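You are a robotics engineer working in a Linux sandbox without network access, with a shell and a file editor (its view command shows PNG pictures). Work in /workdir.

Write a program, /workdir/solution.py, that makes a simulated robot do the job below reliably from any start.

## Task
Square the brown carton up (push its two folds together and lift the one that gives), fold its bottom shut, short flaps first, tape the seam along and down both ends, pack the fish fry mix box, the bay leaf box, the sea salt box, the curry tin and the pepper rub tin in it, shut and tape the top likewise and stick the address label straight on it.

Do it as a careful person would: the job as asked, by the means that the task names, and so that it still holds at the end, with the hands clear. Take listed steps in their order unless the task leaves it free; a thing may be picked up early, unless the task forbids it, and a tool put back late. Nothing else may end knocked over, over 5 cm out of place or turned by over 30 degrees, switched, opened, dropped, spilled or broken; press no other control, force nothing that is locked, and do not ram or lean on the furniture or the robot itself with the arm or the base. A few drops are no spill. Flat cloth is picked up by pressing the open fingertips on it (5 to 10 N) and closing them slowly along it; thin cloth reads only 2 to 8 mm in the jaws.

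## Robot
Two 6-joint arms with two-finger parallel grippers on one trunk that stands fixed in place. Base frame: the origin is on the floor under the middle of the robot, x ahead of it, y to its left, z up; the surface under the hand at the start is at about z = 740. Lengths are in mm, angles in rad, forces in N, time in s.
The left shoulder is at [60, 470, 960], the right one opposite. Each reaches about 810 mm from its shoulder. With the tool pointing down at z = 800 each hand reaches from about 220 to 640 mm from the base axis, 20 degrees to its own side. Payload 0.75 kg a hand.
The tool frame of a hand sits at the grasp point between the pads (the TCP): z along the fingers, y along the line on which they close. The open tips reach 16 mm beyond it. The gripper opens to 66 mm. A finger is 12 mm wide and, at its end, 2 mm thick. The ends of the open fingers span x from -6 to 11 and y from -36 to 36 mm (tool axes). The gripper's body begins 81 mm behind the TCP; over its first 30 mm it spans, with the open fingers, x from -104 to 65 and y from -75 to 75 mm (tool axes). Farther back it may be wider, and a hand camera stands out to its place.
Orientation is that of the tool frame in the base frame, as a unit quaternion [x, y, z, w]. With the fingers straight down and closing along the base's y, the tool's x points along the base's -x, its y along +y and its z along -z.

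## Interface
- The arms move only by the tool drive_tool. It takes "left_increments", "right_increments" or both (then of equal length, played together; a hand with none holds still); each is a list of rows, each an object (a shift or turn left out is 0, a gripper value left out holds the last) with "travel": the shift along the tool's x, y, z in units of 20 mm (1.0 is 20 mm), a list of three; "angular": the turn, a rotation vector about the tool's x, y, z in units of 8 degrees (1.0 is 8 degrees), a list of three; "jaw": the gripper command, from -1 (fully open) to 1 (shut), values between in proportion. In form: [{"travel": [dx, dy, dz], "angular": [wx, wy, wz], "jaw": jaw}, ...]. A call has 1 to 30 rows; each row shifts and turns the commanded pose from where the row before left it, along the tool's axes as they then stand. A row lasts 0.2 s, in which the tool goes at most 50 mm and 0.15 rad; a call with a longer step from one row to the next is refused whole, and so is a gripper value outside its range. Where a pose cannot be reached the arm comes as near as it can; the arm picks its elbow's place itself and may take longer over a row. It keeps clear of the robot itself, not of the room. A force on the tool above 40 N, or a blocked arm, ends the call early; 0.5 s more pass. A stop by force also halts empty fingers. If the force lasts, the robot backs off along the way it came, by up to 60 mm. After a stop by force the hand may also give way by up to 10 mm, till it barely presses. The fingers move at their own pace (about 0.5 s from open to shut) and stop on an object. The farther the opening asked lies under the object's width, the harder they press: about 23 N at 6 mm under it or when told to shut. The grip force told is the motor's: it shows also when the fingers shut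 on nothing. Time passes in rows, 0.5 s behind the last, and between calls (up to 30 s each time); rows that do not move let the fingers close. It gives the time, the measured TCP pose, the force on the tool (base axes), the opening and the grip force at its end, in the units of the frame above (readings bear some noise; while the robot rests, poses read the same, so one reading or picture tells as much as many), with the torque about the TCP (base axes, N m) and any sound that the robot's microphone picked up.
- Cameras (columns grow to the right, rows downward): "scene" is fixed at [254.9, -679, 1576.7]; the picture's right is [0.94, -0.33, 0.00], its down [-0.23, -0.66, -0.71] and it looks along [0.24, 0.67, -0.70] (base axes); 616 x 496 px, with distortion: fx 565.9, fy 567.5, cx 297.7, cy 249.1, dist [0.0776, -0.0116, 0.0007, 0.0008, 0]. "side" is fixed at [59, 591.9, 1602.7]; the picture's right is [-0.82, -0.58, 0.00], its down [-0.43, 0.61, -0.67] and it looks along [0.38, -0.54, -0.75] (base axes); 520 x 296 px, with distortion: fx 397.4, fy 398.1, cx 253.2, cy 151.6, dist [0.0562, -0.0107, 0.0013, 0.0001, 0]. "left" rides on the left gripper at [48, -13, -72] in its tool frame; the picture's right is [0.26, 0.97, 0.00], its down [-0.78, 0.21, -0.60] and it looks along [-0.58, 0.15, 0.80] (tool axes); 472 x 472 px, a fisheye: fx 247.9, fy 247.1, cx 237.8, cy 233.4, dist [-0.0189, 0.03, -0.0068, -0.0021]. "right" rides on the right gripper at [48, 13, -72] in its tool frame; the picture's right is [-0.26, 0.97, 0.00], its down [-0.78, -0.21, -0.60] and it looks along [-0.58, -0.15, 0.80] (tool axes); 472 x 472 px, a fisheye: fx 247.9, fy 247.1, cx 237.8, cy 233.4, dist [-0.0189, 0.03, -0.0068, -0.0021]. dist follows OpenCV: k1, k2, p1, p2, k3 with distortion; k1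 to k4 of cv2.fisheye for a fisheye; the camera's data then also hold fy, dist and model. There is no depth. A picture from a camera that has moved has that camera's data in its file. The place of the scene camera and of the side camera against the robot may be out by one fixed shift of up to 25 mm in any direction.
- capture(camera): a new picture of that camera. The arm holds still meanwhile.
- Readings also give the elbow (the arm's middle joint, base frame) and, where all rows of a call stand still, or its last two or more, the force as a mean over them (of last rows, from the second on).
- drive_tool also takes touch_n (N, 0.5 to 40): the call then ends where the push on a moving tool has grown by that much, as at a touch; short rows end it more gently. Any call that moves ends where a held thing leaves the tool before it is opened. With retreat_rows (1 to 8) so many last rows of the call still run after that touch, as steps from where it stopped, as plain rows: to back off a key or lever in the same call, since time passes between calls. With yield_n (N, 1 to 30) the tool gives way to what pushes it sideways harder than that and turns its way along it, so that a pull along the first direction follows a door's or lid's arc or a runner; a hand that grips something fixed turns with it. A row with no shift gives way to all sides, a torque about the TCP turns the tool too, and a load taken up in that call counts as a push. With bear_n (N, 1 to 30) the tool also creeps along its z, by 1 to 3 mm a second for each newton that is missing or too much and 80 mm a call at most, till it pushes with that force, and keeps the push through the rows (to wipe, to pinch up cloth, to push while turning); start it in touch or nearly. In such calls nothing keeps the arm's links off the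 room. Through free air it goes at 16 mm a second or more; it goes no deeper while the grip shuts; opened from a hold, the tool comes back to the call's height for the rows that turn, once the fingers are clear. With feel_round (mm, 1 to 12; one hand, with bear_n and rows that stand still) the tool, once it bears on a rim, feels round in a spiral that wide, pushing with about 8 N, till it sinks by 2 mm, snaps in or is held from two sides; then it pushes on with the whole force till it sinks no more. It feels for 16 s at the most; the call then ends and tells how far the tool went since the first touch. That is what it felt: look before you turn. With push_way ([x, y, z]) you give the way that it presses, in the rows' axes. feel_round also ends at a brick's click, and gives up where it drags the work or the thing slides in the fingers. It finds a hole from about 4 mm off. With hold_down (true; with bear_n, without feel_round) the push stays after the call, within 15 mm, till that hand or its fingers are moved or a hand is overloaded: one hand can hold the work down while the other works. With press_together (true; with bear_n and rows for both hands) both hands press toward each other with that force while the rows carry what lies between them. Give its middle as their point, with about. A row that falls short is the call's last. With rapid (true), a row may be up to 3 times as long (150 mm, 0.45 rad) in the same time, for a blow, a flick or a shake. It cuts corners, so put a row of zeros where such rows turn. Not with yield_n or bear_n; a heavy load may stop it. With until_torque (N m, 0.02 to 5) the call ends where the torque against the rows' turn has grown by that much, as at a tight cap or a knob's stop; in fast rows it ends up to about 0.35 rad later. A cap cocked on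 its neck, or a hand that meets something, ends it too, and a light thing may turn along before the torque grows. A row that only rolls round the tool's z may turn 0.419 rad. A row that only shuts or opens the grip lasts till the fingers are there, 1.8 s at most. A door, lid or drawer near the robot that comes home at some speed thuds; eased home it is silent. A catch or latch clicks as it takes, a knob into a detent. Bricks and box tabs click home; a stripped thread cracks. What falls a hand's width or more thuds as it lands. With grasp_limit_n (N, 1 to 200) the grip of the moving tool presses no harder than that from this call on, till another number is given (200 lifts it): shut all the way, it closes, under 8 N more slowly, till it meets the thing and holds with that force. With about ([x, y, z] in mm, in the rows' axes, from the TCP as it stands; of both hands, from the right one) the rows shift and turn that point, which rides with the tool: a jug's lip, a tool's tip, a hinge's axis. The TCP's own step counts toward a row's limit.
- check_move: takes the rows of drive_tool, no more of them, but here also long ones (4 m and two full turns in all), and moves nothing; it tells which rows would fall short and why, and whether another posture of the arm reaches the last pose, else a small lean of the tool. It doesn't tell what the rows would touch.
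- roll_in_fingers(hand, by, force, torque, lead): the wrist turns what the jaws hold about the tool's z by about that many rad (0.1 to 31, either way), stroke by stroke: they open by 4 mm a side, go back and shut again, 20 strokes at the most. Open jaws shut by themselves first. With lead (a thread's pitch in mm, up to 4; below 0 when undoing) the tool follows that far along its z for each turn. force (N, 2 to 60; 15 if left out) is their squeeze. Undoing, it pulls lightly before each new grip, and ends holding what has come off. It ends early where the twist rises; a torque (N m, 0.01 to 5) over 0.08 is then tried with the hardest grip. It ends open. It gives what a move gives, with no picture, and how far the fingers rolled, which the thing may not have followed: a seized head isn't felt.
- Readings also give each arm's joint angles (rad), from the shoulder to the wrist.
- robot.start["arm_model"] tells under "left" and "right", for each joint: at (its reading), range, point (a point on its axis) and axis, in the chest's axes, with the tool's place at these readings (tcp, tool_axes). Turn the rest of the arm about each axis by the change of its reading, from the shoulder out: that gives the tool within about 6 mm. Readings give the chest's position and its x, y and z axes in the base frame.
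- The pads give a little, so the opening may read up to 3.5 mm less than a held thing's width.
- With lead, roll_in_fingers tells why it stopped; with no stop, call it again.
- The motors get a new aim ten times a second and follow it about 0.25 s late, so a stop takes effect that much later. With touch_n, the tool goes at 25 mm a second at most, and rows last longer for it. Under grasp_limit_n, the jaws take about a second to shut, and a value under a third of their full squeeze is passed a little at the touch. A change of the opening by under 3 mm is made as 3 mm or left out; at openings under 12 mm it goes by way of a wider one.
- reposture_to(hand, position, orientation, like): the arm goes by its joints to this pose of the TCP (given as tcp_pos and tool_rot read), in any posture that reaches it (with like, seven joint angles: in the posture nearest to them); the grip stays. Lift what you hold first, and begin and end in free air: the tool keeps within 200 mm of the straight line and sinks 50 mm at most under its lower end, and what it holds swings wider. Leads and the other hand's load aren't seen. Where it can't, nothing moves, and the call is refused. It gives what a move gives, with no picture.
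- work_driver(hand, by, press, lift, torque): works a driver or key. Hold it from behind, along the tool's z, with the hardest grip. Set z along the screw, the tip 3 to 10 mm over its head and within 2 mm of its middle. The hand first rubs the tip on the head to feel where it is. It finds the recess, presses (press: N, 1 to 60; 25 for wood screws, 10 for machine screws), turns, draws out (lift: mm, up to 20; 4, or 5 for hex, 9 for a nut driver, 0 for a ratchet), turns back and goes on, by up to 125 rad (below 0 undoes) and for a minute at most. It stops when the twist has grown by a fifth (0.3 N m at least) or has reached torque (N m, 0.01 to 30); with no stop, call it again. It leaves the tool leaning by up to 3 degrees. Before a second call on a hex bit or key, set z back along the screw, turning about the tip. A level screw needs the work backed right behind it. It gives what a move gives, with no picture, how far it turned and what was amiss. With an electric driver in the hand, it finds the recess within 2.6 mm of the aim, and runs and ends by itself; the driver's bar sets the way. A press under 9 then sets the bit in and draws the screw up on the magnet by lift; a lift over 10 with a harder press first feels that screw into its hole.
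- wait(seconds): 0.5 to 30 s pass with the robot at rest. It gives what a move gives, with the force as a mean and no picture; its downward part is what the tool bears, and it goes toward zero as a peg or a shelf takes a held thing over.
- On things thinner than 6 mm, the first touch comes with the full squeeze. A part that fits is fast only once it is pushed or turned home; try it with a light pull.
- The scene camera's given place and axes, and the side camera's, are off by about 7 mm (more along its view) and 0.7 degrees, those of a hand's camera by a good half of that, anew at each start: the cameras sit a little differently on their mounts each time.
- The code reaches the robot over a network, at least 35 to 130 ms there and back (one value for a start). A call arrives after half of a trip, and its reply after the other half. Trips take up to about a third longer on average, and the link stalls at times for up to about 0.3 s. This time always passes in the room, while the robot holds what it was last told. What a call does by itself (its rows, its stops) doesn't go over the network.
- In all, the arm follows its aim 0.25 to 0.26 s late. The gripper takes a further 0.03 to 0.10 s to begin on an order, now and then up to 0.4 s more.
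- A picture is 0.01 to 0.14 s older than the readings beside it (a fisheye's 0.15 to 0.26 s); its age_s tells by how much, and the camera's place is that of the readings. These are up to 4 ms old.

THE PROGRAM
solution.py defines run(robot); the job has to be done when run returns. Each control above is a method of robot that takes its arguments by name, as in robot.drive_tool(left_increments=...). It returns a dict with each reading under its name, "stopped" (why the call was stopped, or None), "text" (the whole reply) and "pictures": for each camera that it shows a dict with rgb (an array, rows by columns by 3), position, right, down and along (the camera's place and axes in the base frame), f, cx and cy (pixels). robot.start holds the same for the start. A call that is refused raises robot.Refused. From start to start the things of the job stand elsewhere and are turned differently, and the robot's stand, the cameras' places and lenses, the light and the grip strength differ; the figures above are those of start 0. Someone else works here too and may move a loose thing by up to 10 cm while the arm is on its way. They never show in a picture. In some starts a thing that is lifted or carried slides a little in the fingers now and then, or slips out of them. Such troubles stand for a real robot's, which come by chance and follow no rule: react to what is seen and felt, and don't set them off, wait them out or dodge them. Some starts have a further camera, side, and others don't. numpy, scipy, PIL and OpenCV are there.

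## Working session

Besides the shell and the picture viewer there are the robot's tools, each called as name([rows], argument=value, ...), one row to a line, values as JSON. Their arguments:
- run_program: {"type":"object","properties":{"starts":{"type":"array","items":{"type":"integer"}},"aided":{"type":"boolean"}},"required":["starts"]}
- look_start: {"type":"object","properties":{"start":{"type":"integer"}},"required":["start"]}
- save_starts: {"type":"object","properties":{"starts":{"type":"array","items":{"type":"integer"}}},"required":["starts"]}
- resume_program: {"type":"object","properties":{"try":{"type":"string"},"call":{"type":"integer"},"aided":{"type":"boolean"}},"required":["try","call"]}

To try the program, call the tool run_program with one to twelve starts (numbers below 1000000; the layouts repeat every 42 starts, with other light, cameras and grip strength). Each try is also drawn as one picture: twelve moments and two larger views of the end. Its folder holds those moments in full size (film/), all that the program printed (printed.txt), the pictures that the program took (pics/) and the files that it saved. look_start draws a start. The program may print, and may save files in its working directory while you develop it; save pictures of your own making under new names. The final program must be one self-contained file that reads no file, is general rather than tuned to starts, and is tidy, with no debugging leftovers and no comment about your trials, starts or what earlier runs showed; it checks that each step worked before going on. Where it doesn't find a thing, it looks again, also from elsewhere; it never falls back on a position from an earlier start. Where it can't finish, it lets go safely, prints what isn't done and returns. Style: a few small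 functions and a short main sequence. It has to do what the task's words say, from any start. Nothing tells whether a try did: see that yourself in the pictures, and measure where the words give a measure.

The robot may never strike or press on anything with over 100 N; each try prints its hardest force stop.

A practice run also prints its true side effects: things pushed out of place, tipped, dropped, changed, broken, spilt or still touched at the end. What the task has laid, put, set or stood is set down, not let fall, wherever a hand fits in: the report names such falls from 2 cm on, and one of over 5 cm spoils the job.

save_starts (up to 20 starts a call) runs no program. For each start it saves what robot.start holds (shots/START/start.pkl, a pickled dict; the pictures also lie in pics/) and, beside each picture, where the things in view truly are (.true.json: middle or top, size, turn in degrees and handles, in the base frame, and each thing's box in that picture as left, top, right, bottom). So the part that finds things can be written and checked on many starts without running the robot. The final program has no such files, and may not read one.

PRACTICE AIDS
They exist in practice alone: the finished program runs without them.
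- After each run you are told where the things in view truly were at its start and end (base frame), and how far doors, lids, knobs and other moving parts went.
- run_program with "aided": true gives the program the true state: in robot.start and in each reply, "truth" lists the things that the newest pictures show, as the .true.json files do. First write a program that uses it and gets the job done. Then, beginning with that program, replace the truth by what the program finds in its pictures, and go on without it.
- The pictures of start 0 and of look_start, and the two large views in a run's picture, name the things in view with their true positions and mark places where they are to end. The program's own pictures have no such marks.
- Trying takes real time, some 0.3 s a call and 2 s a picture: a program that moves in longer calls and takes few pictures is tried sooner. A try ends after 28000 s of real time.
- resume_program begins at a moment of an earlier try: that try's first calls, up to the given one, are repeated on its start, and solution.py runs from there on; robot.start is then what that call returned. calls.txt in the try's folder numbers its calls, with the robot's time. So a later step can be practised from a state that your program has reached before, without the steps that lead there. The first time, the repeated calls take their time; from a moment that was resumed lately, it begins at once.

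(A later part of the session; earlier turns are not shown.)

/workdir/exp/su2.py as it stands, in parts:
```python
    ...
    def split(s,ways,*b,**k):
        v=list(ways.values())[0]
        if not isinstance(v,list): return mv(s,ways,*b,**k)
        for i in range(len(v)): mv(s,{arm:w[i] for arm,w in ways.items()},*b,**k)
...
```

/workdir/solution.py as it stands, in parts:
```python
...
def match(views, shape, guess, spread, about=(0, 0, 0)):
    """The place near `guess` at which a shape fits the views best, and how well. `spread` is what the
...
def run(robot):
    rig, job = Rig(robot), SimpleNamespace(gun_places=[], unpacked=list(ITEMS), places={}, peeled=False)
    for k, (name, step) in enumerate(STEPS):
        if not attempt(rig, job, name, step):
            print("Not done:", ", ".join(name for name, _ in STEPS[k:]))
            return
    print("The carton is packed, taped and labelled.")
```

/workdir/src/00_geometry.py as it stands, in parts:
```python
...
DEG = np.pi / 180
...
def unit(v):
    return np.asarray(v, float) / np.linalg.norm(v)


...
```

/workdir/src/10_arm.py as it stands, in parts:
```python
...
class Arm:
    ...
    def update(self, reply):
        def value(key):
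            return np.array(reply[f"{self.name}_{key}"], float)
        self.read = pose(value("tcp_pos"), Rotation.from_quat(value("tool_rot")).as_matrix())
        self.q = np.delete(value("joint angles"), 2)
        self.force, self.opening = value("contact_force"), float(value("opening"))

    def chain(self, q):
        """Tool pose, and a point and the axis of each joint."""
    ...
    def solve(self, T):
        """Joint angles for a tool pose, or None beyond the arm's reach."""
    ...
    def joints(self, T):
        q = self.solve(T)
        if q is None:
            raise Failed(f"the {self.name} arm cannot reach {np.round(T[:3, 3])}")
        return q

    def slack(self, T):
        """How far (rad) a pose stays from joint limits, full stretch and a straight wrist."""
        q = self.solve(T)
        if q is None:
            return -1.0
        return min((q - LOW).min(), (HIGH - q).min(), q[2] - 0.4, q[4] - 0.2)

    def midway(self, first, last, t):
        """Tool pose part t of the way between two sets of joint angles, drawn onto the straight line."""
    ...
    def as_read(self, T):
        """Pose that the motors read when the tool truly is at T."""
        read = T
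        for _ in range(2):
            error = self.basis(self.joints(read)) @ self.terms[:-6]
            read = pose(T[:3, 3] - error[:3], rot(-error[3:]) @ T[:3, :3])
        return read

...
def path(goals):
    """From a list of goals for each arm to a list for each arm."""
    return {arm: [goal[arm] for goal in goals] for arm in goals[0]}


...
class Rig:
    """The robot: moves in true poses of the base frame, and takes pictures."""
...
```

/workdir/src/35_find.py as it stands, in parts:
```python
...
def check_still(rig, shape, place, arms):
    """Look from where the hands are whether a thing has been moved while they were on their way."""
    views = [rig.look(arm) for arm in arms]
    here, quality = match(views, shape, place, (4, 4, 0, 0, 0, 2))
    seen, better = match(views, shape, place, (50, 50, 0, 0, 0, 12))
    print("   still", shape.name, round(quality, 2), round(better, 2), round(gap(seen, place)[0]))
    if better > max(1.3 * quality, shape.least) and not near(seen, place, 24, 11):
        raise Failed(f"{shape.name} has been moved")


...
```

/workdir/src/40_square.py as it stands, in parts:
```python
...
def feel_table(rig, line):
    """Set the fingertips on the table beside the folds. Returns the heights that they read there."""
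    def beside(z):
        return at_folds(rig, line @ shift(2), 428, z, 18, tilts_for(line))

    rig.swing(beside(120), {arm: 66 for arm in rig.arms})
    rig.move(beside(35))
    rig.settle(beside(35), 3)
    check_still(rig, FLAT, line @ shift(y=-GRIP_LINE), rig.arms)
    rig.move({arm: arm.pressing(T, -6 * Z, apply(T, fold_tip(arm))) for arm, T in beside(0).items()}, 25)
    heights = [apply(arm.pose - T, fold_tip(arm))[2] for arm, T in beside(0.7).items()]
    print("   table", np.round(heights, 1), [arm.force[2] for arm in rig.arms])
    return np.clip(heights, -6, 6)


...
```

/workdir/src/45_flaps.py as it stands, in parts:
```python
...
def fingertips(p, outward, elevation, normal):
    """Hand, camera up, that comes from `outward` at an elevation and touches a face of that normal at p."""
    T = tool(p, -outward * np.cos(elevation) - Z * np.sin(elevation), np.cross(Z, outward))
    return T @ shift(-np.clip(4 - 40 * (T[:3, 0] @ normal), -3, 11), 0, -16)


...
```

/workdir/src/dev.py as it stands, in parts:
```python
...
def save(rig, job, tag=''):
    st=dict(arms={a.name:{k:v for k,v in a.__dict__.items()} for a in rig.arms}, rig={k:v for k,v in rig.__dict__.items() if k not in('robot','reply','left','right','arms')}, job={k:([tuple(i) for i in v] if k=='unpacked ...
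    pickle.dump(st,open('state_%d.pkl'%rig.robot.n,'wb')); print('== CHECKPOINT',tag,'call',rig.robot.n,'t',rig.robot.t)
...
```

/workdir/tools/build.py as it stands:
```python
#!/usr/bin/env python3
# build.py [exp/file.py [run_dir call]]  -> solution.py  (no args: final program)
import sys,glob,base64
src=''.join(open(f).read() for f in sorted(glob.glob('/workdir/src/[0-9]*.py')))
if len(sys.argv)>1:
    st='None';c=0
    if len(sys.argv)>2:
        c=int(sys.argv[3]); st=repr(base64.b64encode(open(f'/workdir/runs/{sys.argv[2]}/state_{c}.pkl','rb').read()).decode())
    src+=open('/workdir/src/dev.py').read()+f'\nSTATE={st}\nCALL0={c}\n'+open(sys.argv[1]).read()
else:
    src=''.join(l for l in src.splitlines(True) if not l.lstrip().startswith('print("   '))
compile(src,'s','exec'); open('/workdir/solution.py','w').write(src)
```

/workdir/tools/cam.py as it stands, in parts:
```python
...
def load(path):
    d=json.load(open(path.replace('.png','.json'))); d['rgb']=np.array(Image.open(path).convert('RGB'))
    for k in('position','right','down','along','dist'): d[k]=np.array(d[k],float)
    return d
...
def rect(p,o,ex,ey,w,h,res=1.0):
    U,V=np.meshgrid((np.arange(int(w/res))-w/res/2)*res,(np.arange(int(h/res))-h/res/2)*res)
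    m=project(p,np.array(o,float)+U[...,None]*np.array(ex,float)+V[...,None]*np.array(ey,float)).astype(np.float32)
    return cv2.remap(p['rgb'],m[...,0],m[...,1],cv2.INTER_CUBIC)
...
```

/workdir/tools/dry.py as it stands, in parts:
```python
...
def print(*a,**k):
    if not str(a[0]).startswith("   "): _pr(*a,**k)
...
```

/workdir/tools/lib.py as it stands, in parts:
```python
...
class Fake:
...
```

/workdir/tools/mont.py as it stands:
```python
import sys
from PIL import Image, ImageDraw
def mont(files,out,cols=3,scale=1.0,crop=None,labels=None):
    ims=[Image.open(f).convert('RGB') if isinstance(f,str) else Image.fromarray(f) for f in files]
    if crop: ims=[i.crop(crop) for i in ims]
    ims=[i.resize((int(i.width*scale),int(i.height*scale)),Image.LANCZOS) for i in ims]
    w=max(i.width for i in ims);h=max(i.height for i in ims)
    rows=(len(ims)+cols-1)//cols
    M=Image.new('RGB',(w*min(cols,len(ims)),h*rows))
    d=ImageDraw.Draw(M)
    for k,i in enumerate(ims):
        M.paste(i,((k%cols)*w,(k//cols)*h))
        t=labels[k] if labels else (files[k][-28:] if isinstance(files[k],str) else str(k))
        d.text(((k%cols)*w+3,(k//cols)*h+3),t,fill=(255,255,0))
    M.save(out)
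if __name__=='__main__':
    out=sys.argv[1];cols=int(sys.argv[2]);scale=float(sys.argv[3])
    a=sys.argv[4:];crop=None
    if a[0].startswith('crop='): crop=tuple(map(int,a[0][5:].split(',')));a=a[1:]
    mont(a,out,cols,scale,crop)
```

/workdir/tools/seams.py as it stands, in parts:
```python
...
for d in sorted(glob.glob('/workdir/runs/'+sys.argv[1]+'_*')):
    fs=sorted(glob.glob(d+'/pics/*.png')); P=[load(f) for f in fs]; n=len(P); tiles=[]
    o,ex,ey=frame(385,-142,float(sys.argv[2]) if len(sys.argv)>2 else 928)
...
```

View /workdir/v/seams.png

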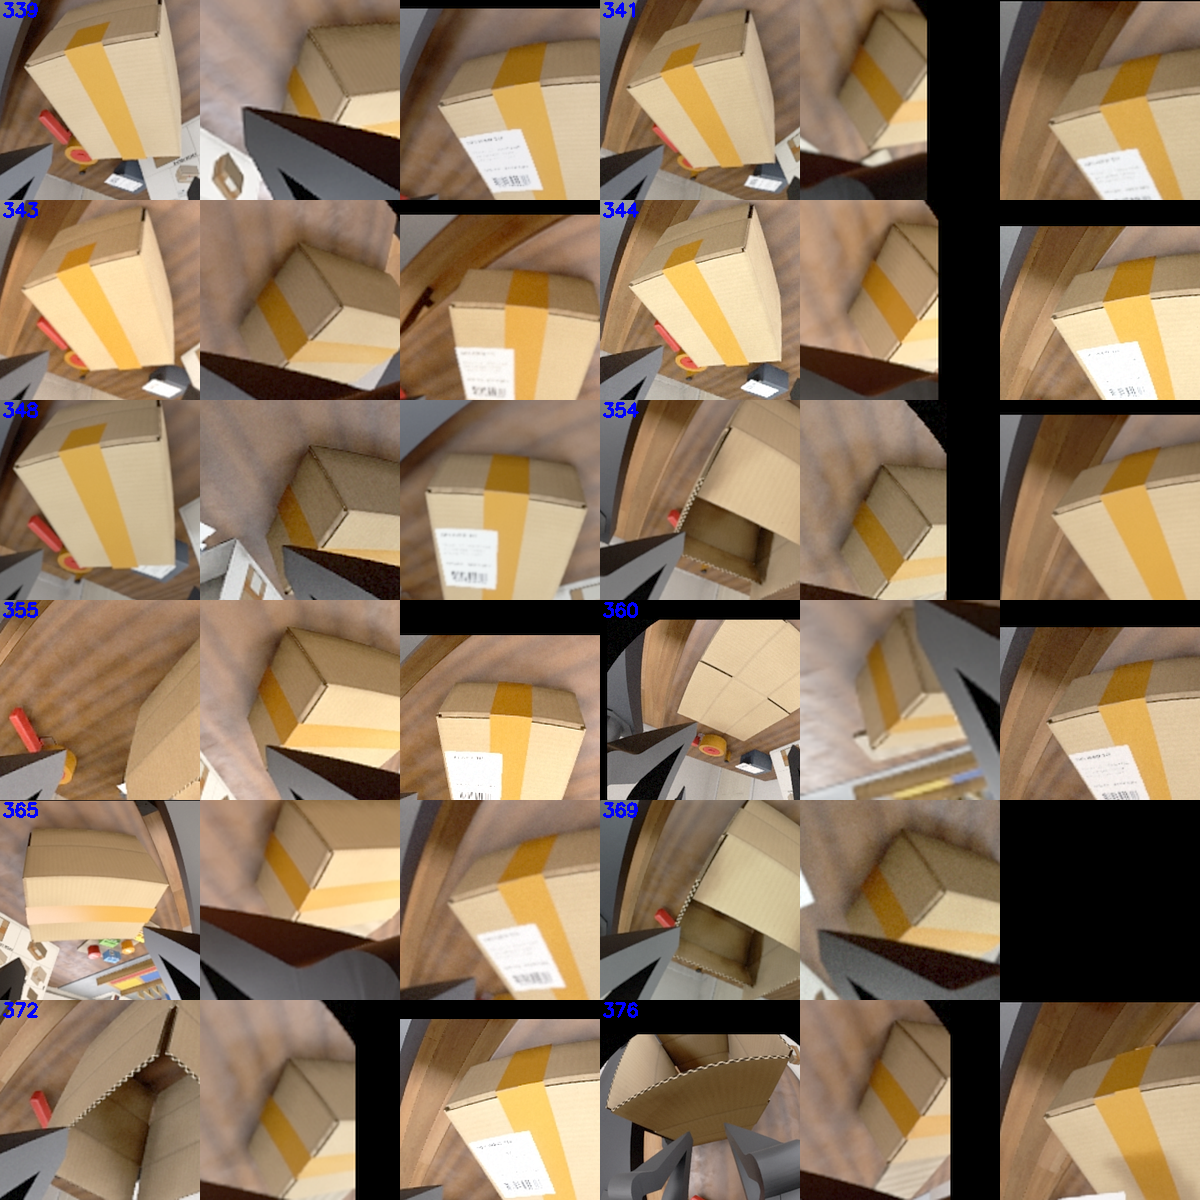

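```bash
cd /workdir && cat > /tmp/sw.py <<'E'
import sys; sys.path.insert(0,'/workdir/tools')
from lib import *
d='/workdir/runs/117_start334'; log=pickle.load(open(d+'/log.pkl','rb')); st=pickle.load(open(d+'/state_653.pkl','rb'))
for n,name,r in log[638:648]:
    if 'right_tcp_pos' in r: print(n,name,r['time_s'],'R',r['right_tcp_pos'],r['right_joint angles'],'L',r['left_tcp_pos'],r['left_joint angles'])
rig=Rig(Fake(0)); R=rig.right; R.terms=st['arms']['right']['terms']; R.update(log[642][2]); box=st['job']['box']
goal=box @ fingertips(np.array([40, 43, 52.5 + 90]), unit(Y - X), 55 * DEG, Z)
a,b=R.joints(R.read),R.joints(R.as_read(goal)); print(a,b)
for t in np.linspace(0,1,13):
    T=R.midway(a,b,t); q=R.solve(T); print(round(t,2),T[:3,3].round(),q,round(R.slack(T),2),R.chain(q)[1][[2,3]].round().tolist())
E
python3 /tmp/sw.py
```

```text
639 drive_tool 1003.5 R [388.4, -148.9, 929.2] [0.422, 0.71, 0.0, 1.302, 0.935, 1.744, -0.642] L [320.5, 83.8, 1045.9] [0.911, 0.031, 0.0, 1.676, 0.199, 0.922, -0.37]
640 drive_tool 1004.3 R [388.7, -148.9, 930.3] [0.422, 0.71, 0.0, 1.299, 0.935, 1.747, -0.642] L [320.5, 83.8, 1045.9] [0.911, 0.031, 0.0, 1.676, 0.199, 0.922, -0.37]
641 drive_tool 1007.6 R [404.9, -155.3, 861.5] [0.396, 0.869, 0.0, 1.25, 0.913, 1.695, -0.747] L [320.5, 83.9, 1046.1] [0.911, 0.031, 0.0, 1.676, 0.199, 0.922, -0.37]
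642 drive_tool 1009.5 R [406.0, -157.2, 863.4] [0.393, 0.869, 0.0, 1.243, 0.913, 1.705, -0.742] L [320.5, 83.9, 1046.1] [0.911, 0.031, 0.0, 1.676, 0.199, 0.922, -0.37]
643 drive_tool 1012.5 R [453.4, -194.8, 912.1] [0.297, 0.909, 0.0, 0.988, 0.901, 1.911, -0.623] L [320.3, 83.8, 1046.3] [0.911, 0.031, 0.0, 1.676, 0.199, 0.922, -0.372]
645 drive_tool 1018.8 R [340.4, -112.8, 940.2] [0.693, 0.204, 0.0, 1.838, 0.668, 0.888, 1.682] L [320.7, 83.4, 1046.7] [0.909, 0.03, 0.0, 1.677, 0.199, 0.916, -0.372]
646 drive_tool 1021.2 R [340.8, -112.7, 940.4] [0.691, 0.204, 0.0, 1.836, 0.668, 0.888, 1.682] L [309.5, 102.8, 1071.0] [0.899, -0.038, 0.0, 1.672, 0.199, 1.012, -0.372]
647 drive_tool 1022.5 R [340.9, -112.8, 940.6] [0.691, 0.204, 0.0, 1.834, 0.668, 0.888, 1.682] L [309.7, 102.8, 1071.5] [0.899, -0.04, 0.0, 1.672, 0.197, 1.012, -0.372]
648 drive_tool 1025.1 R [428.6, -146.0, 1008.3] [0.515, 0.293, 0.0, 1.461, 0.571, 1.204, 1.71] L [310.1, 103.3, 1072.7] [0.899, -0.042, 0.0, 1.67, 0.197, 1.012, -0.372]
[ 0.3   0.91  0.99  0.9   1.91 -0.62] [0.71 0.16 1.88 0.66 0.84 1.75]
0.0 [ 453. -195.  912.] [ 0.3   0.91  0.99  0.9   1.91 -0.62] 0.29 [[321.0, -390.0, 1098.0], [593.0, -306.0, 1002.0]]
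0.08 [ 443. -188.  915.] [ 0.32  0.83  1.11  0.88  1.82 -0.42] 0.38 [[309.0, -389.0, 1119.0], [575.0, -302.0, 1013.0]]
0.17 [ 433. -181.  918.] [ 0.34  0.75  1.21  0.86  1.73 -0.23] 0.47 [[295.0, -388.0, 1138.0], [557.0, -296.0, 1025.0]]
0.25 [ 423. -174.  921.] [ 0.36  0.68  1.3   0.84  1.64 -0.03] 0.54 [[280.0, -387.0, 1156.0], [538.0, -290.0, 1037.0]]
0.33 [ 413. -167.  924.] [0.39 0.61 1.38 0.82 1.55 0.17] 0.61 [[264.0, -386.0, 1172.0], [518.0, -283.0, 1049.0]]
0.42 [ 403. -160.  927.] [0.42 0.54 1.46 0.8  1.47 0.37] 0.68 [[248.0, -386.0, 1186.0], [497.0, -275.0, 1061.0]]
0.5 [ 393. -154.  929.] [0.45 0.48 1.53 0.78 1.38 0.57] 0.75 [[232.0, -386.0, 1199.0], [476.0, -267.0, 1072.0]]
0.58 [ 383. -147.  932.] [0.49 0.42 1.6  0.76 1.29 0.76] 0.81 [[215.0, -387.0, 1210.0], [454.0, -259.0, 1082.0]]
0.67 [ 373. -140.  935.] [0.53 0.36 1.66 0.74 1.2  0.96] 0.87 [[199.0, -388.0, 1220.0], [432.0, -251.0, 1090.0]]
0.75 [ 364. -133.  938.] [0.57 0.3  1.72 0.72 1.11 1.16] 0.91 [[183.0, -390.0, 1229.0], [410.0, -244.0, 1098.0]]
0.83 [ 354. -126.  941.] [0.62 0.25 1.78 0.7  1.02 1.36] 0.82 [[168.0, -393.0, 1236.0], [388.0, -237.0, 1104.0]]
0.92 [ 344. -119.  944.] [0.66 0.2  1.83 0.68 0.93 1.56] 0.73 [[154.0, -396.0, 1242.0], [366.0, -231.0, 1108.0]]
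1.0 [ 334. -112.  947.] [0.71 0.16 1.88 0.66 0.84 1.75] 0.64 [[141.0, -400.0, 1247.0], [344.0, -225.0, 1112.0]]
```

```bash
cd /workdir && cat > tools/bottoms.py <<'E'
# bottoms.py RUN : per start, the hand pictures taken after the gun was laid down the first time
import glob,sys,numpy as np,cv2
from PIL import Image
sys.path.insert(0,'/workdir/tools')
from cam import load,project,rect
ims=[]
for d in sorted(glob.glob('/workdir/runs/'+sys.argv[1]+'_*')):
    fs=sorted(glob.glob(d+'/pics/*.png')); fs=[f for f in fs if 'left' in f or 'right' in f]
    a=np.radians(144); ex,ey=np.array([np.cos(a),np.sin(a),0]),np.array([-np.sin(a),np.cos(a),0]); o=np.array([385,-142,928.])
    best=(-9,None,None)
    for f in fs[int(len(fs)*.22):int(len(fs)*.55)]:
        if 'left' not in f: continue
        p=load(f); im=rect(p,o,ex,-ey,360,260,1.2); hsv=cv2.cvtColor(im,cv2.COLOR_RGB2HSV).astype(float)
        S=cv2.blur(hsv[...,1]*(hsv[...,2]>120)*(hsv[...,0]>12)*(hsv[...,0]<28),(121,5))[:,im.shape[1]//2]; V=cv2.blur(hsv[...,2],(121,5))[:,im.shape[1]//2]
        s=max(min(S[k]-S[k-32],S[k]-S[k+32])*(min(V[k-32],V[k+32])>130) for k in range(70,146))
        if s>best[0]: best=(s,f,im)
    im=best[2]; cv2.putText(im,d.split('start')[1]+' '+best[1].split('/')[-1][:-4],(2,16),0,0.5,(0,0,255),1); ims.append(im)
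while len(ims)%4: ims.append(0*ims[0])
Image.fromarray(np.vstack([np.hstack(ims[k:k+4]) for k in range(0,len(ims),4)])).save('/workdir/v/bottoms.png')
E
python3 tools/bottoms.py 120; sed -n '95,150p' runs/120_start355/calls.txt | awk '{printf "%s:%s:%s ",$1,$2,substr($4,1,1)}'; echo; ls runs/120_start355/pics | grep png | sed -n '38,62p' | tr '\n' ' '; ls runs/120_start355/film
```

```text
95:134.5:d 96:135.7:d 97:138.3:d 98:139.5:d 99:141.4:d 100:147.4:d 101:150.4:d 102:152.4:d 103:154.8:d 104:156.6:d 105:161.8:d 106:162.9:w 107:163.0:c 108:163.1:c 109:165.1:d 110:166.4:w 111:166.4:c 112:166.5:c 113:172.4:d 114:173.7:d 115:173.7:c 116:173.8:c 117:178.3:d 118:179.5:d 119:184.7:d 120:185.8:w 121:185.8:c 122:186.0:c 123:192.3:d 124:193.5:d 125:193.6:c 126:193.7:c 127:197.1:d 128:200.1:d 129:203.4:d 130:204.9:d 131:205.9:d 132:208.2:d 133:211.0:d 134:212.5:d 135:214.6:d 136:216.7:d 137:217.9:d 138:220.7:d 139:227.3:d 140:228.4:w 141:228.4:c 142:228.5:c 143:230.4:d 144:231.5:w 145:231.6:c 146:231.6:c 147:236.4:d 148:238.0:d 149:239.8:d 150:243.2:d 
127_left.png 128_right.png 132_left.png 133_right.png 136_left.png 137_right.png 144_left.png 145_right.png 148_left.png 149_right.png 167_left.png 168_right.png 171_left.png 172_right.png 181_left.png 182_right.png 186_left.png 187_right.png 201_left.png 202_right.png 205_right.png 208_left.png 209_right.png 218_left.png 219_right.png 00_0s.png
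01_49s.png
02_94s.png
03_135s.png
04_197s.png
05_286s.png
06_358s.png
07_501s.png
08_688s.png
09_847s.png
10_990s.png
11_1110s.png
```

View /workdir/v/bottoms.png

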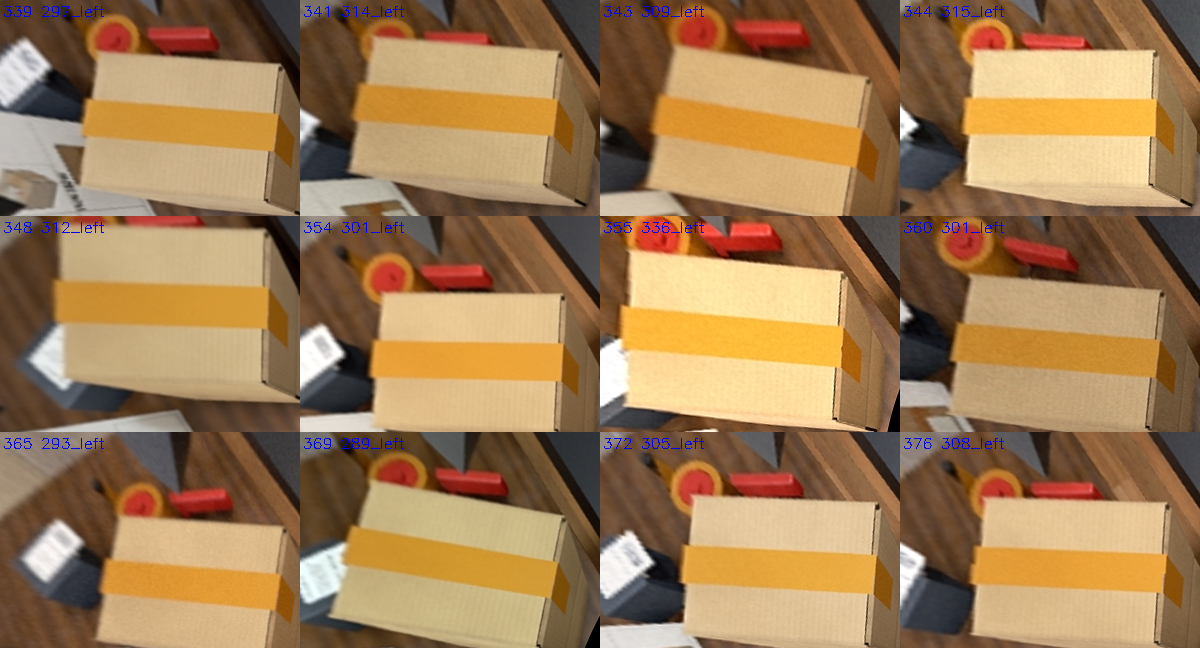

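```bash
cd /workdir && python3 - <<'E'
import glob,numpy as np,cv2
from PIL import Image
d='/workdir/runs/120_start355/'
calls=[l.split() for l in open(d+'calls.txt')]
caps=[int(c[0]) for c in calls if c[-1]=='capture']
P=[f for f in sorted(glob.glob(d+'pics/*.png'),key=lambda f:int(f.split('/')[-1].split('_')[0])) if '/000_' not in f]
print(len(caps),len(P))
ims=[]
for n,f in zip(caps,P):
    if 100<=n<=200:
        im=cv2.resize(np.array(Image.open(f).convert('RGB')),(260,260),interpolation=cv2.INTER_AREA); cv2.putText(im,'%d %s'%(n,f.split('_')[-1][0]),(4,16),0,0.55,(255,255,0),2); ims.append(im)
ims=ims[:24]
while len(ims)%6: ims.append(0*ims[0])
Image.fromarray(np.vstack([np.hstack(ims[k:k+6]) for k in range(0,len(ims),6)])).save('/workdir/v/a.png')
print(' '.join('%s:%s:%s'%(c[0],c[1],c[-1][0]) for c in calls[150:200]))
E
```

```text
179 179
151:245.4:d 152:247.4:d 153:248.4:w 154:248.5:c 155:248.6:c 156:254.6:d 157:255.8:d 158:255.9:c 159:255.9:c 160:259.1:d 161:261.8:d 162:265.7:d 163:267.9:d 164:270.6:d 165:273.8:d 166:276.0:d 167:279.4:d 168:286.1:d 169:286.9:d 170:287.9:w 171:288.0:c 172:288.1:c 173:291.6:d 174:292.6:w 175:292.7:c 176:295.7:d 177:296.8:w 178:296.8:c 179:296.9:c 180:299.6:d 181:301.2:d 182:302.8:d 183:306.2:d 184:308.4:d 185:310.7:d 186:311.8:w 187:311.9:c 188:311.9:c 189:313.9:d 190:315.0:w 191:315.0:c 192:315.1:c 193:321.0:d 194:322.4:d 195:322.4:c 196:322.5:c 197:325.1:d 198:328.2:d 199:329.6:d 200:334.4:d
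```

View /workdir/v/a.png

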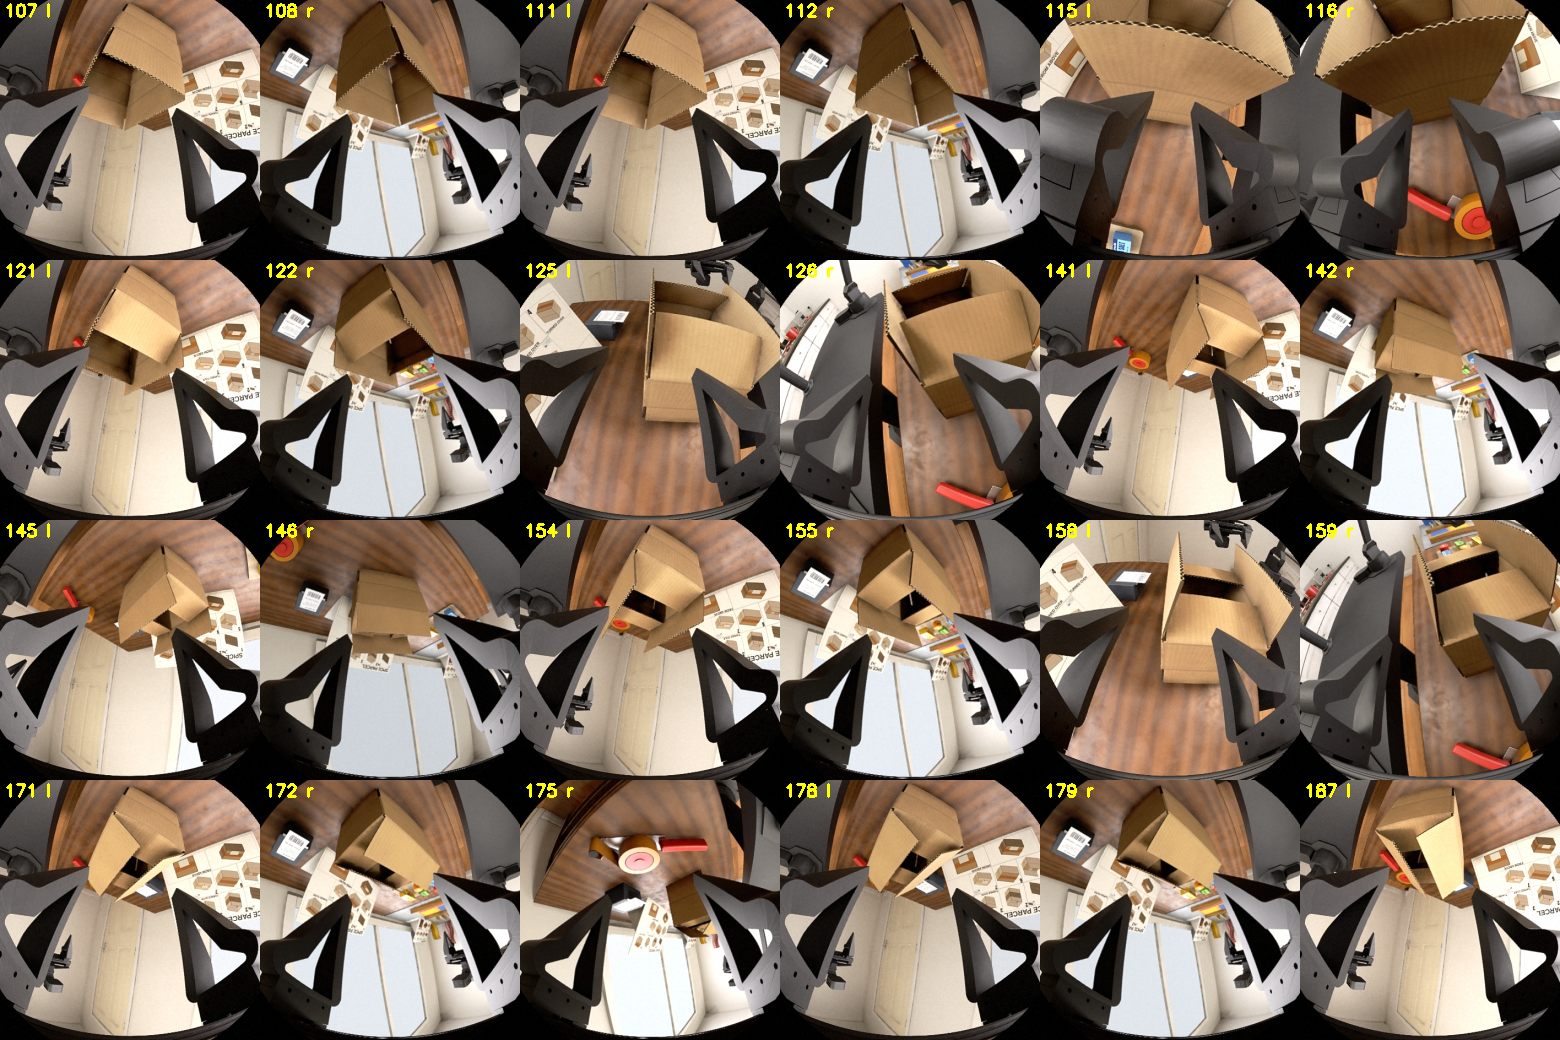

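```bash
cd /workdir && cat src/00_geometry.py | head -30; cat src/60_pack.py
```

```text
"""Set up, pack, tape and label a carton with two arms."""
import re
from collections import namedtuple
from contextlib import suppress
from copy import copy
from itertools import product, takewhile
from types import SimpleNamespace

import cv2
import numpy as np
from scipy.optimize import least_squares
from scipy.spatial.transform import Rotation

X, Y, Z = np.eye(3)
DEG = np.pi / 180
TABLE = 740.0


class Failed(Exception):
    """A step did not work."""


# ---------------------------------------------------------------- geometry

def unit(v):
    return np.asarray(v, float) / np.linalg.norm(v)


def rot(vector):
    return cv2.Rodrigues(np.array(vector, float))[0]


# ---------------------------------------------------------------- packing
# Item frame: origin in the middle of its foot, x along its long side. The gripper only just fits into the box, so it
# leans to reach the far end and tilts to reach the sides; an item is set down on an edge and then lies flat.

FLOOR, PACKING_SPOT = -44.5, placed(356, -37, 109 * DEG, TOP_UP)
Item = namedtuple("Item", "name size colour")
Slot = namedtuple("Slot", "x y offset lean tilt")
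CURRY, PEPPER = Item("curry tin", (53, 53, 40), ORANGE), Item("pepper rub tin", (53, 53, 40), RED)
BAY, SALT = Item("bay leaf box", (70, 50, 30), GREEN), Item("sea salt box", (70, 45, 35), BLUE)
FISH = Item("fish fry mix box", (115, 55, 40), YELLOW)
ITEMS, TINS = (BAY, FISH, SALT, CURRY, PEPPER), (CURRY, PEPPER)
SLOTS = (Slot(-76, -50, 0, 34, 24), Slot(-10, -54, 0, 13, 24), Slot(66, -51, -22, -4, 24),
         Slot(-48, 42, 14, 19, 19), Slot(62, 42, -16, 0, 19))
HAND_OUTLINE = np.array([(x, side * y, z) for side in (1, -1) for x, y, z in (
    (4, 37, 16), (4, 42, -6), (4, 52, -25), (-30, 76, -77), (25, 76, -77), (-30, 76, -106), (25, 76, -106),
    (65, 25, -62), (65, 25, -111), (-104, 28, -90), (-104, 28, -132), (0, 30, -200))])


def item_shape(item):
    if item in TINS:
        return Shape(drum(19.5 * Z, 25.8, 39, item.colour), f"the {item.name}", 0.45, turned=False)
    colour = YELLOW_TO_BROWN if item is FISH else item.colour
    return Shape(block(item.size[2] / 2 * Z, item.size, colour), f"the {item.name}", 0.45)


def sight_item(views, item, others):
    """The best fit of an item on patches of its colour and size that lie among, but not on, the others, or None."""
    grid = np.stack(np.meshgrid(np.arange(200, 820, 4.0), np.arange(60, 640, 4.0), TRAY + item.size[2] - 8), -1)[:, :, 0]
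    seen = sum(sample(view.likeness(item.colour) * view.tones[..., 3], view.project(grid)) for view in views)
    radius, shape = np.sqrt(item.size[0] * item.size[1]) / 8, item_shape(item)
    response = cv2.GaussianBlur(seen, (0, 0), 0.5 * radius) - 1.3 * cv2.GaussianBlur(seen, (0, 0), 1.5 * radius)
    middle = np.mean([T[:2, 3] for T in others.values()] + [(510, 330)], axis=0)
    response *= np.exp(-(np.linalg.norm(grid[..., :2] - middle, axis=-1) / 270) ** 4)
    for other, T in others.items():
        response *= (abs(apply(inv(T), grid)[..., :2]) > np.add(other.size[:2], 24) / 2).any(-1)
    peaks = (response == cv2.dilate(response, np.ones((15, 15)))) & (response >= 0.4 * response.max())
    fits = [match(views, shape, placed(x, y, yaw * DEG, TRAY), (10, 10, 0, 0, 0, 25 * shape.turned))
            for x, y, _ in grid[peaks][np.argsort(-response[peaks])[:3]] for yaw in ((0, 45, 90, 135) if shape.turned else (0,))]
    place, quality = max(fits, key=lambda fit: fit[1], default=(None, 0))
    return place if quality > shape.least else None


def find_items(rig, items, places):
    """Add the places of those items that are not among `places` yet."""
    views = []
    for x, y in (340, 330), (450, 300), (400, 200), (420, 450):
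        if all(item in places for item in items):
            return
        views += views_from(rig, {rig.left: gaze(np.array([x, y, 1130.0]), (1.7 * x - 150, y, TRAY), np.pi, 0.2)}).values()
        for item in [item for item in items if item not in places and len(views) > 1]:
            place = sight_item(views, item, places)
            if place is not None:
                places[item] = place
    missing = [item.name for item in items if item not in places]
    if missing:
        raise Failed("not found: " + ", ".join(missing))


def item_grip(item, slot):
    along = (-np.sin(slot.lean * DEG), 0, -np.cos(slot.lean * DEG))
    return tool(np.array([slot.offset, 0, item.size[2] - 12]), along, -Y, (4, 0, 10))


def room_round(T, obstacles):
    """How far the open hand stays from obstacles, each given by the place of its foot and its size."""
    return min((abs(apply(inv(place) @ T, HAND_OUTLINE)) - np.multiply(size, (0.5, 0.5, 1))).max(1).min()
               for place, size in obstacles)


def picking_grip(arm, item, place, slot, obstacles):
    """The grip nearest to the slot's that is within reach, and the turn about the item at which it is taken."""
    def grip(yaw, lean, tilt):
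        hold = item_grip(item, slot._replace(lean=slot.lean + lean))
        return turn(Z, yaw * DEG), shift(z=-0.3 * abs(tilt)) @ turn(X, tilt * DEG, (item.size[2] - 14) * Z) @ hold

    def merit(option):
        poses = [place @ np.matmul(*grip(*option)) @ shift(z=z) for z in (0, -45, -90)]
        ease = min(min(arm.slack(T), 0.1 + 0.02 * room_round(T, obstacles)) for T in poses)
        return min(ease, 0.2) + 0.01 * ease - 0.002 * abs(option[1]) - 0.004 * abs(option[2])

    return grip(*max(product(range(0, 360, 15 if item in TINS else 180), (0, -12, 12), (0, -8, 8, -15, 15, -22, 22)), key=merit))


def pick(rig, item, guess, slot, obstacles):
    """Take an item and lift it. Returns the tool's pose in the item's frame."""
    arm = rig.left
    yaw, hold = picking_grip(arm, item, guess, slot, obstacles)
    goal = close_in(rig, arm, item_shape(item), guess, yaw @ hold @ shift(z=-90), yaw @ hold @ shift(z=-35)) @ yaw @ hold
    rig.move({arm: goal}, 60)
    rig.settle({arm: goal}, 2)
    rig.grip({arm: 0})
    if not -7 < arm.opening - item.size[1] < 9:
        raise Failed(f"the {item.name} is not in the hand")
    rig.move({arm: [shift(z=50) @ goal, shift(z=70) @ goal @ shift(z=-50)]}, 100)
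    return hold


def over_slot(item, slot, height, inward=0.0):
    """Tool pose in the box frame that holds an item over its slot."""
    side, rise = np.sign(slot.y), max(height - 135, 0)
    T = shift(slot.x + 0.3 * rise, slot.y - side * inward, FLOOR + height)
    return T @ turn(X, side * slot.tilt * DEG, (0, -side * item.size[1] / 2, 0)) @ turn(Y, 0.1 * rise * DEG) @ item_grip(item, slot)


def lower_in(rig, box, item, slot, hold):
    """Lower the held item to the floor of the box. The gripper's rail enters one end after the other, with a sidestep."""
    def down(height, inward=0.0):
        return {arm: box @ shift(-slid[0], 0, -slid[2]) @ over_slot(item, slot, height, inward)}

    arm, middle = rig.left, item.size[2] / 2 * Z
    hold = held(rig, arm, item_shape(item), hold, (4, 2, 4, 5, 6, 2))
    slid = apply(item_grip(item, slot) @ inv(hold), middle) - middle
    mouth = 143 + slid[2] - apply(over_slot(item, slot, 0), (25, -75 * np.sign(slot.y), -77))[2]
    rig.move(down(150, 8))
    rig.settle(down(150, 8), 2.5)
    check_still(rig, box_shape(box, OPEN), box, [rig.right])
    for height, inward in (mouth + 65, 2), (mouth + 30, 0), (mouth + 3, 10), (mouth - 22, 10), (max(mouth - 45, 15), 5):
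        rig.move(down(height, inward), 80)
        print("   low", round(height), (arm.pose - down(height, inward)[arm])[:3, 3].round())
        if (arm.pose - down(height, inward)[arm])[2, 3] > 28:
            raise Failed(f"the {item.name} does not go into the box")
    for force, inward in (7, 0), (10, 5), (14, 7):
        rig.move(down(-22, inward), 25, touch_n=force)
        print("   set", apply(inv(box), arm.pose[:3, 3]) - apply(inv(box), down(0)[arm][:3, 3]), arm.force)
        if (arm.pose - down(0)[arm])[2, 3] < 8:
            return


def set_in(rig, box, item, slot, hold):
    """Set the held item down in its slot. Where that fails, take it back to where it was lifted."""
    arm, lifted = rig.left, rig.left.goal
    beside = pose((380, 240, 1020), (box @ over_slot(item, slot, 230))[:3, :3])
    rig.swing({arm: beside})
    rig.swing({arm: box @ over_slot(item, slot, 230)})
    try:
        if not arm.holding:
            raise Failed(f"the {item.name} has left the hand")
        lower_in(rig, box, item, slot, hold)
        rig.grip({arm: min(arm.opening + 14, 66)})
    finally:
        way = [box @ over_slot(item, slot, height) for height in (100, 150, 230)]
        rig.move({arm: [T for T in way[:2] if T[2, 3] > arm.pose[2, 3]] + way[2:]}, 100)
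        if arm.holding:
            rig.swing({arm: beside})
            rig.swing({arm: lifted})


def pack_next(rig, job):
    """Pack one more item. The farther tin goes first, as its slot's grip leans most."""
    box, slot = place_box(rig, job, PACKING_SPOT, OPEN), SLOTS[len(ITEMS) - len(job.unpacked)]
    find_items(rig, job.unpacked, job.places)
    tins = sorted(set(TINS) & set(job.unpacked), key=lambda tin: -np.linalg.norm(job.places[tin][:3, 3] - rig.left.shoulder))
    item = (tins or job.unpacked)[0]
    guess = job.places.pop(item)
    obstacles = [(T, other.size) for other, T in job.places.items()] + [(box, (256, 186, 140))]
    set_in(rig, box, item, slot, pick(rig, item, guess, slot, obstacles))
    job.unpacked.remove(item)
```

```bash
cd /workdir && python3 - <<'E'
import ast,re,collections
src=open('/workdir/solution.py').read(); t=ast.parse(src)
loads=collections.Counter(n.id for n in ast.walk(t) if isinstance(n,ast.Name) and isinstance(n.ctx,ast.Load))
attrs=collections.Counter(n.attr for n in ast.walk(t) if isinstance(n,ast.Attribute) and isinstance(n.ctx,ast.Load))
for n in ast.walk(t):
    if isinstance(n,(ast.FunctionDef,ast.ClassDef)) and not loads[n.name] and not attrs[n.name] and not n.name.startswith('__'): print('unused def',n.name)
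    if isinstance(n,ast.Name) and isinstance(n.ctx,ast.Store) and not loads[n.id] and n.id!='_': print('unused name',n.id,n.lineno)
    if isinstance(n,ast.Attribute) and isinstance(n.ctx,ast.Store) and not attrs[n.attr]: print('unused attr',n.attr,n.lineno)
    if isinstance(n,(ast.Import,ast.ImportFrom)):
        for a in n.names:
            if not loads[a.asname or a.name]: print('unused import',a.name)
for f in ast.walk(t):
    if isinstance(f,ast.FunctionDef):
        L={n.id for n in ast.walk(f) if isinstance(n,ast.Name) and isinstance(n.ctx,ast.Load)}
        for n in ast.walk(f):
            if isinstance(n,ast.Name) and isinstance(n.ctx,ast.Store) and n.id not in L and n.id!='_': print('unused local',f.name,n.id)
        for a in f.args.args:
            if a.arg not in L and a.arg!='self': print('unused arg',f.name,a.arg)
print([l.strip() for l in src.splitlines() if 'print(' in l]); print([l.strip() for l in src.splitlines() if '#' in l and '-----' not in l])
E
```

```text
unused def run
unused name here 773
unused attr force 121
unused local check_still here
['print(f"Trouble in {name}: {trouble}")', 'print("Not done:", ", ".join(name for name, _ in STEPS[k:]))', 'print("The carton is packed, taped and labelled.")']
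['# Spread of the calibration terms: joint zeros, joint scales, droop, base shift and tilt, camera shift and tilt.', '# Colours: least and greatest hue (degrees), least and greatest saturation, least brightness.', '# Flat frame: origin on the table midway between the folds, x toward the right fold, y toward the top flaps.', '# Box frame: origin in the middle between the walls, x along the seam toward the left hand, z up.', '# Gun frame: x to the nose, z up along the roller while the gun lies on its side, origin on the table.', 'self.bias[2] = 0  # at the first wall the push itself takes up the lag in height', '# Item frame: origin in the middle of its foot, x along its long side. The gripper only just fits into the box, so it', '# leans to reach the far end and tilts to reach the sides; an item is set down on an edge and then lies flat.', '# Label frame: origin on the table under its middle, y from the end that overhangs the feeder to the other.', '# Each step begins by looking, so that it can be begun again after a trouble.']
```

```bash
cd /workdir && python3 - <<'E'
import glob
def sub(f,a,b):
    s=open(f).read(); assert s.count(a)==1,(f,a,s.count(a)); open(f,'w').write(s.replace(a,b))
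sub('src/35_find.py',"    here, quality = match(views, shape, place, (4, 4, 0, 0, 0, 2))","    _, quality = match(views, shape, place, (4, 4, 0, 0, 0, 2))")
sub('src/10_arm.py','        self.force, self.opening = value("contact_force"), float(value("opening"))','        self.opening = float(value("opening"))')
sub('src/40_square.py',', [arm.force[2] for arm in rig.arms])',')')
sub('src/60_pack.py',', arm.force)',')')
sub('src/00_geometry.py','"""Set up, pack, tape and label a carton with two arms."""','''"""Set up, pack, tape and label a carton with two arms.

The arms calibrate themselves on views of the flat carton, and find each thing with the hands' cameras. They push with
a set force by aiming as far beyond a surface as their soft joints give. The steps and run() are at the end.
"""''')
E
python3 tools/build.py && diff final_120.py solution.py; grep -n "\.force" solution.py; cp solution.py final_121.py; python3 -c "
import solution; print('ok')"; rm -rf __pycache__
```

```text
1c1,5
< """Set up, pack, tape and label a carton with two arms."""
---
> """Set up, pack, tape and label a carton with two arms.
> 
> The arms calibrate themselves on views of the flat carton, and find each thing with the hands' cameras. They push with
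> a set force by aiming as far beyond a surface as their soft joints give. The steps and run() are at the end.
> """
121c125
<         self.force, self.opening = value("contact_force"), float(value("opening"))
---
>         self.opening = float(value("opening"))
773c777
<     here, quality = match(views, shape, place, (4, 4, 0, 0, 0, 2))
---
>     _, quality = match(views, shape, place, (4, 4, 0, 0, 0, 2))
ok
```

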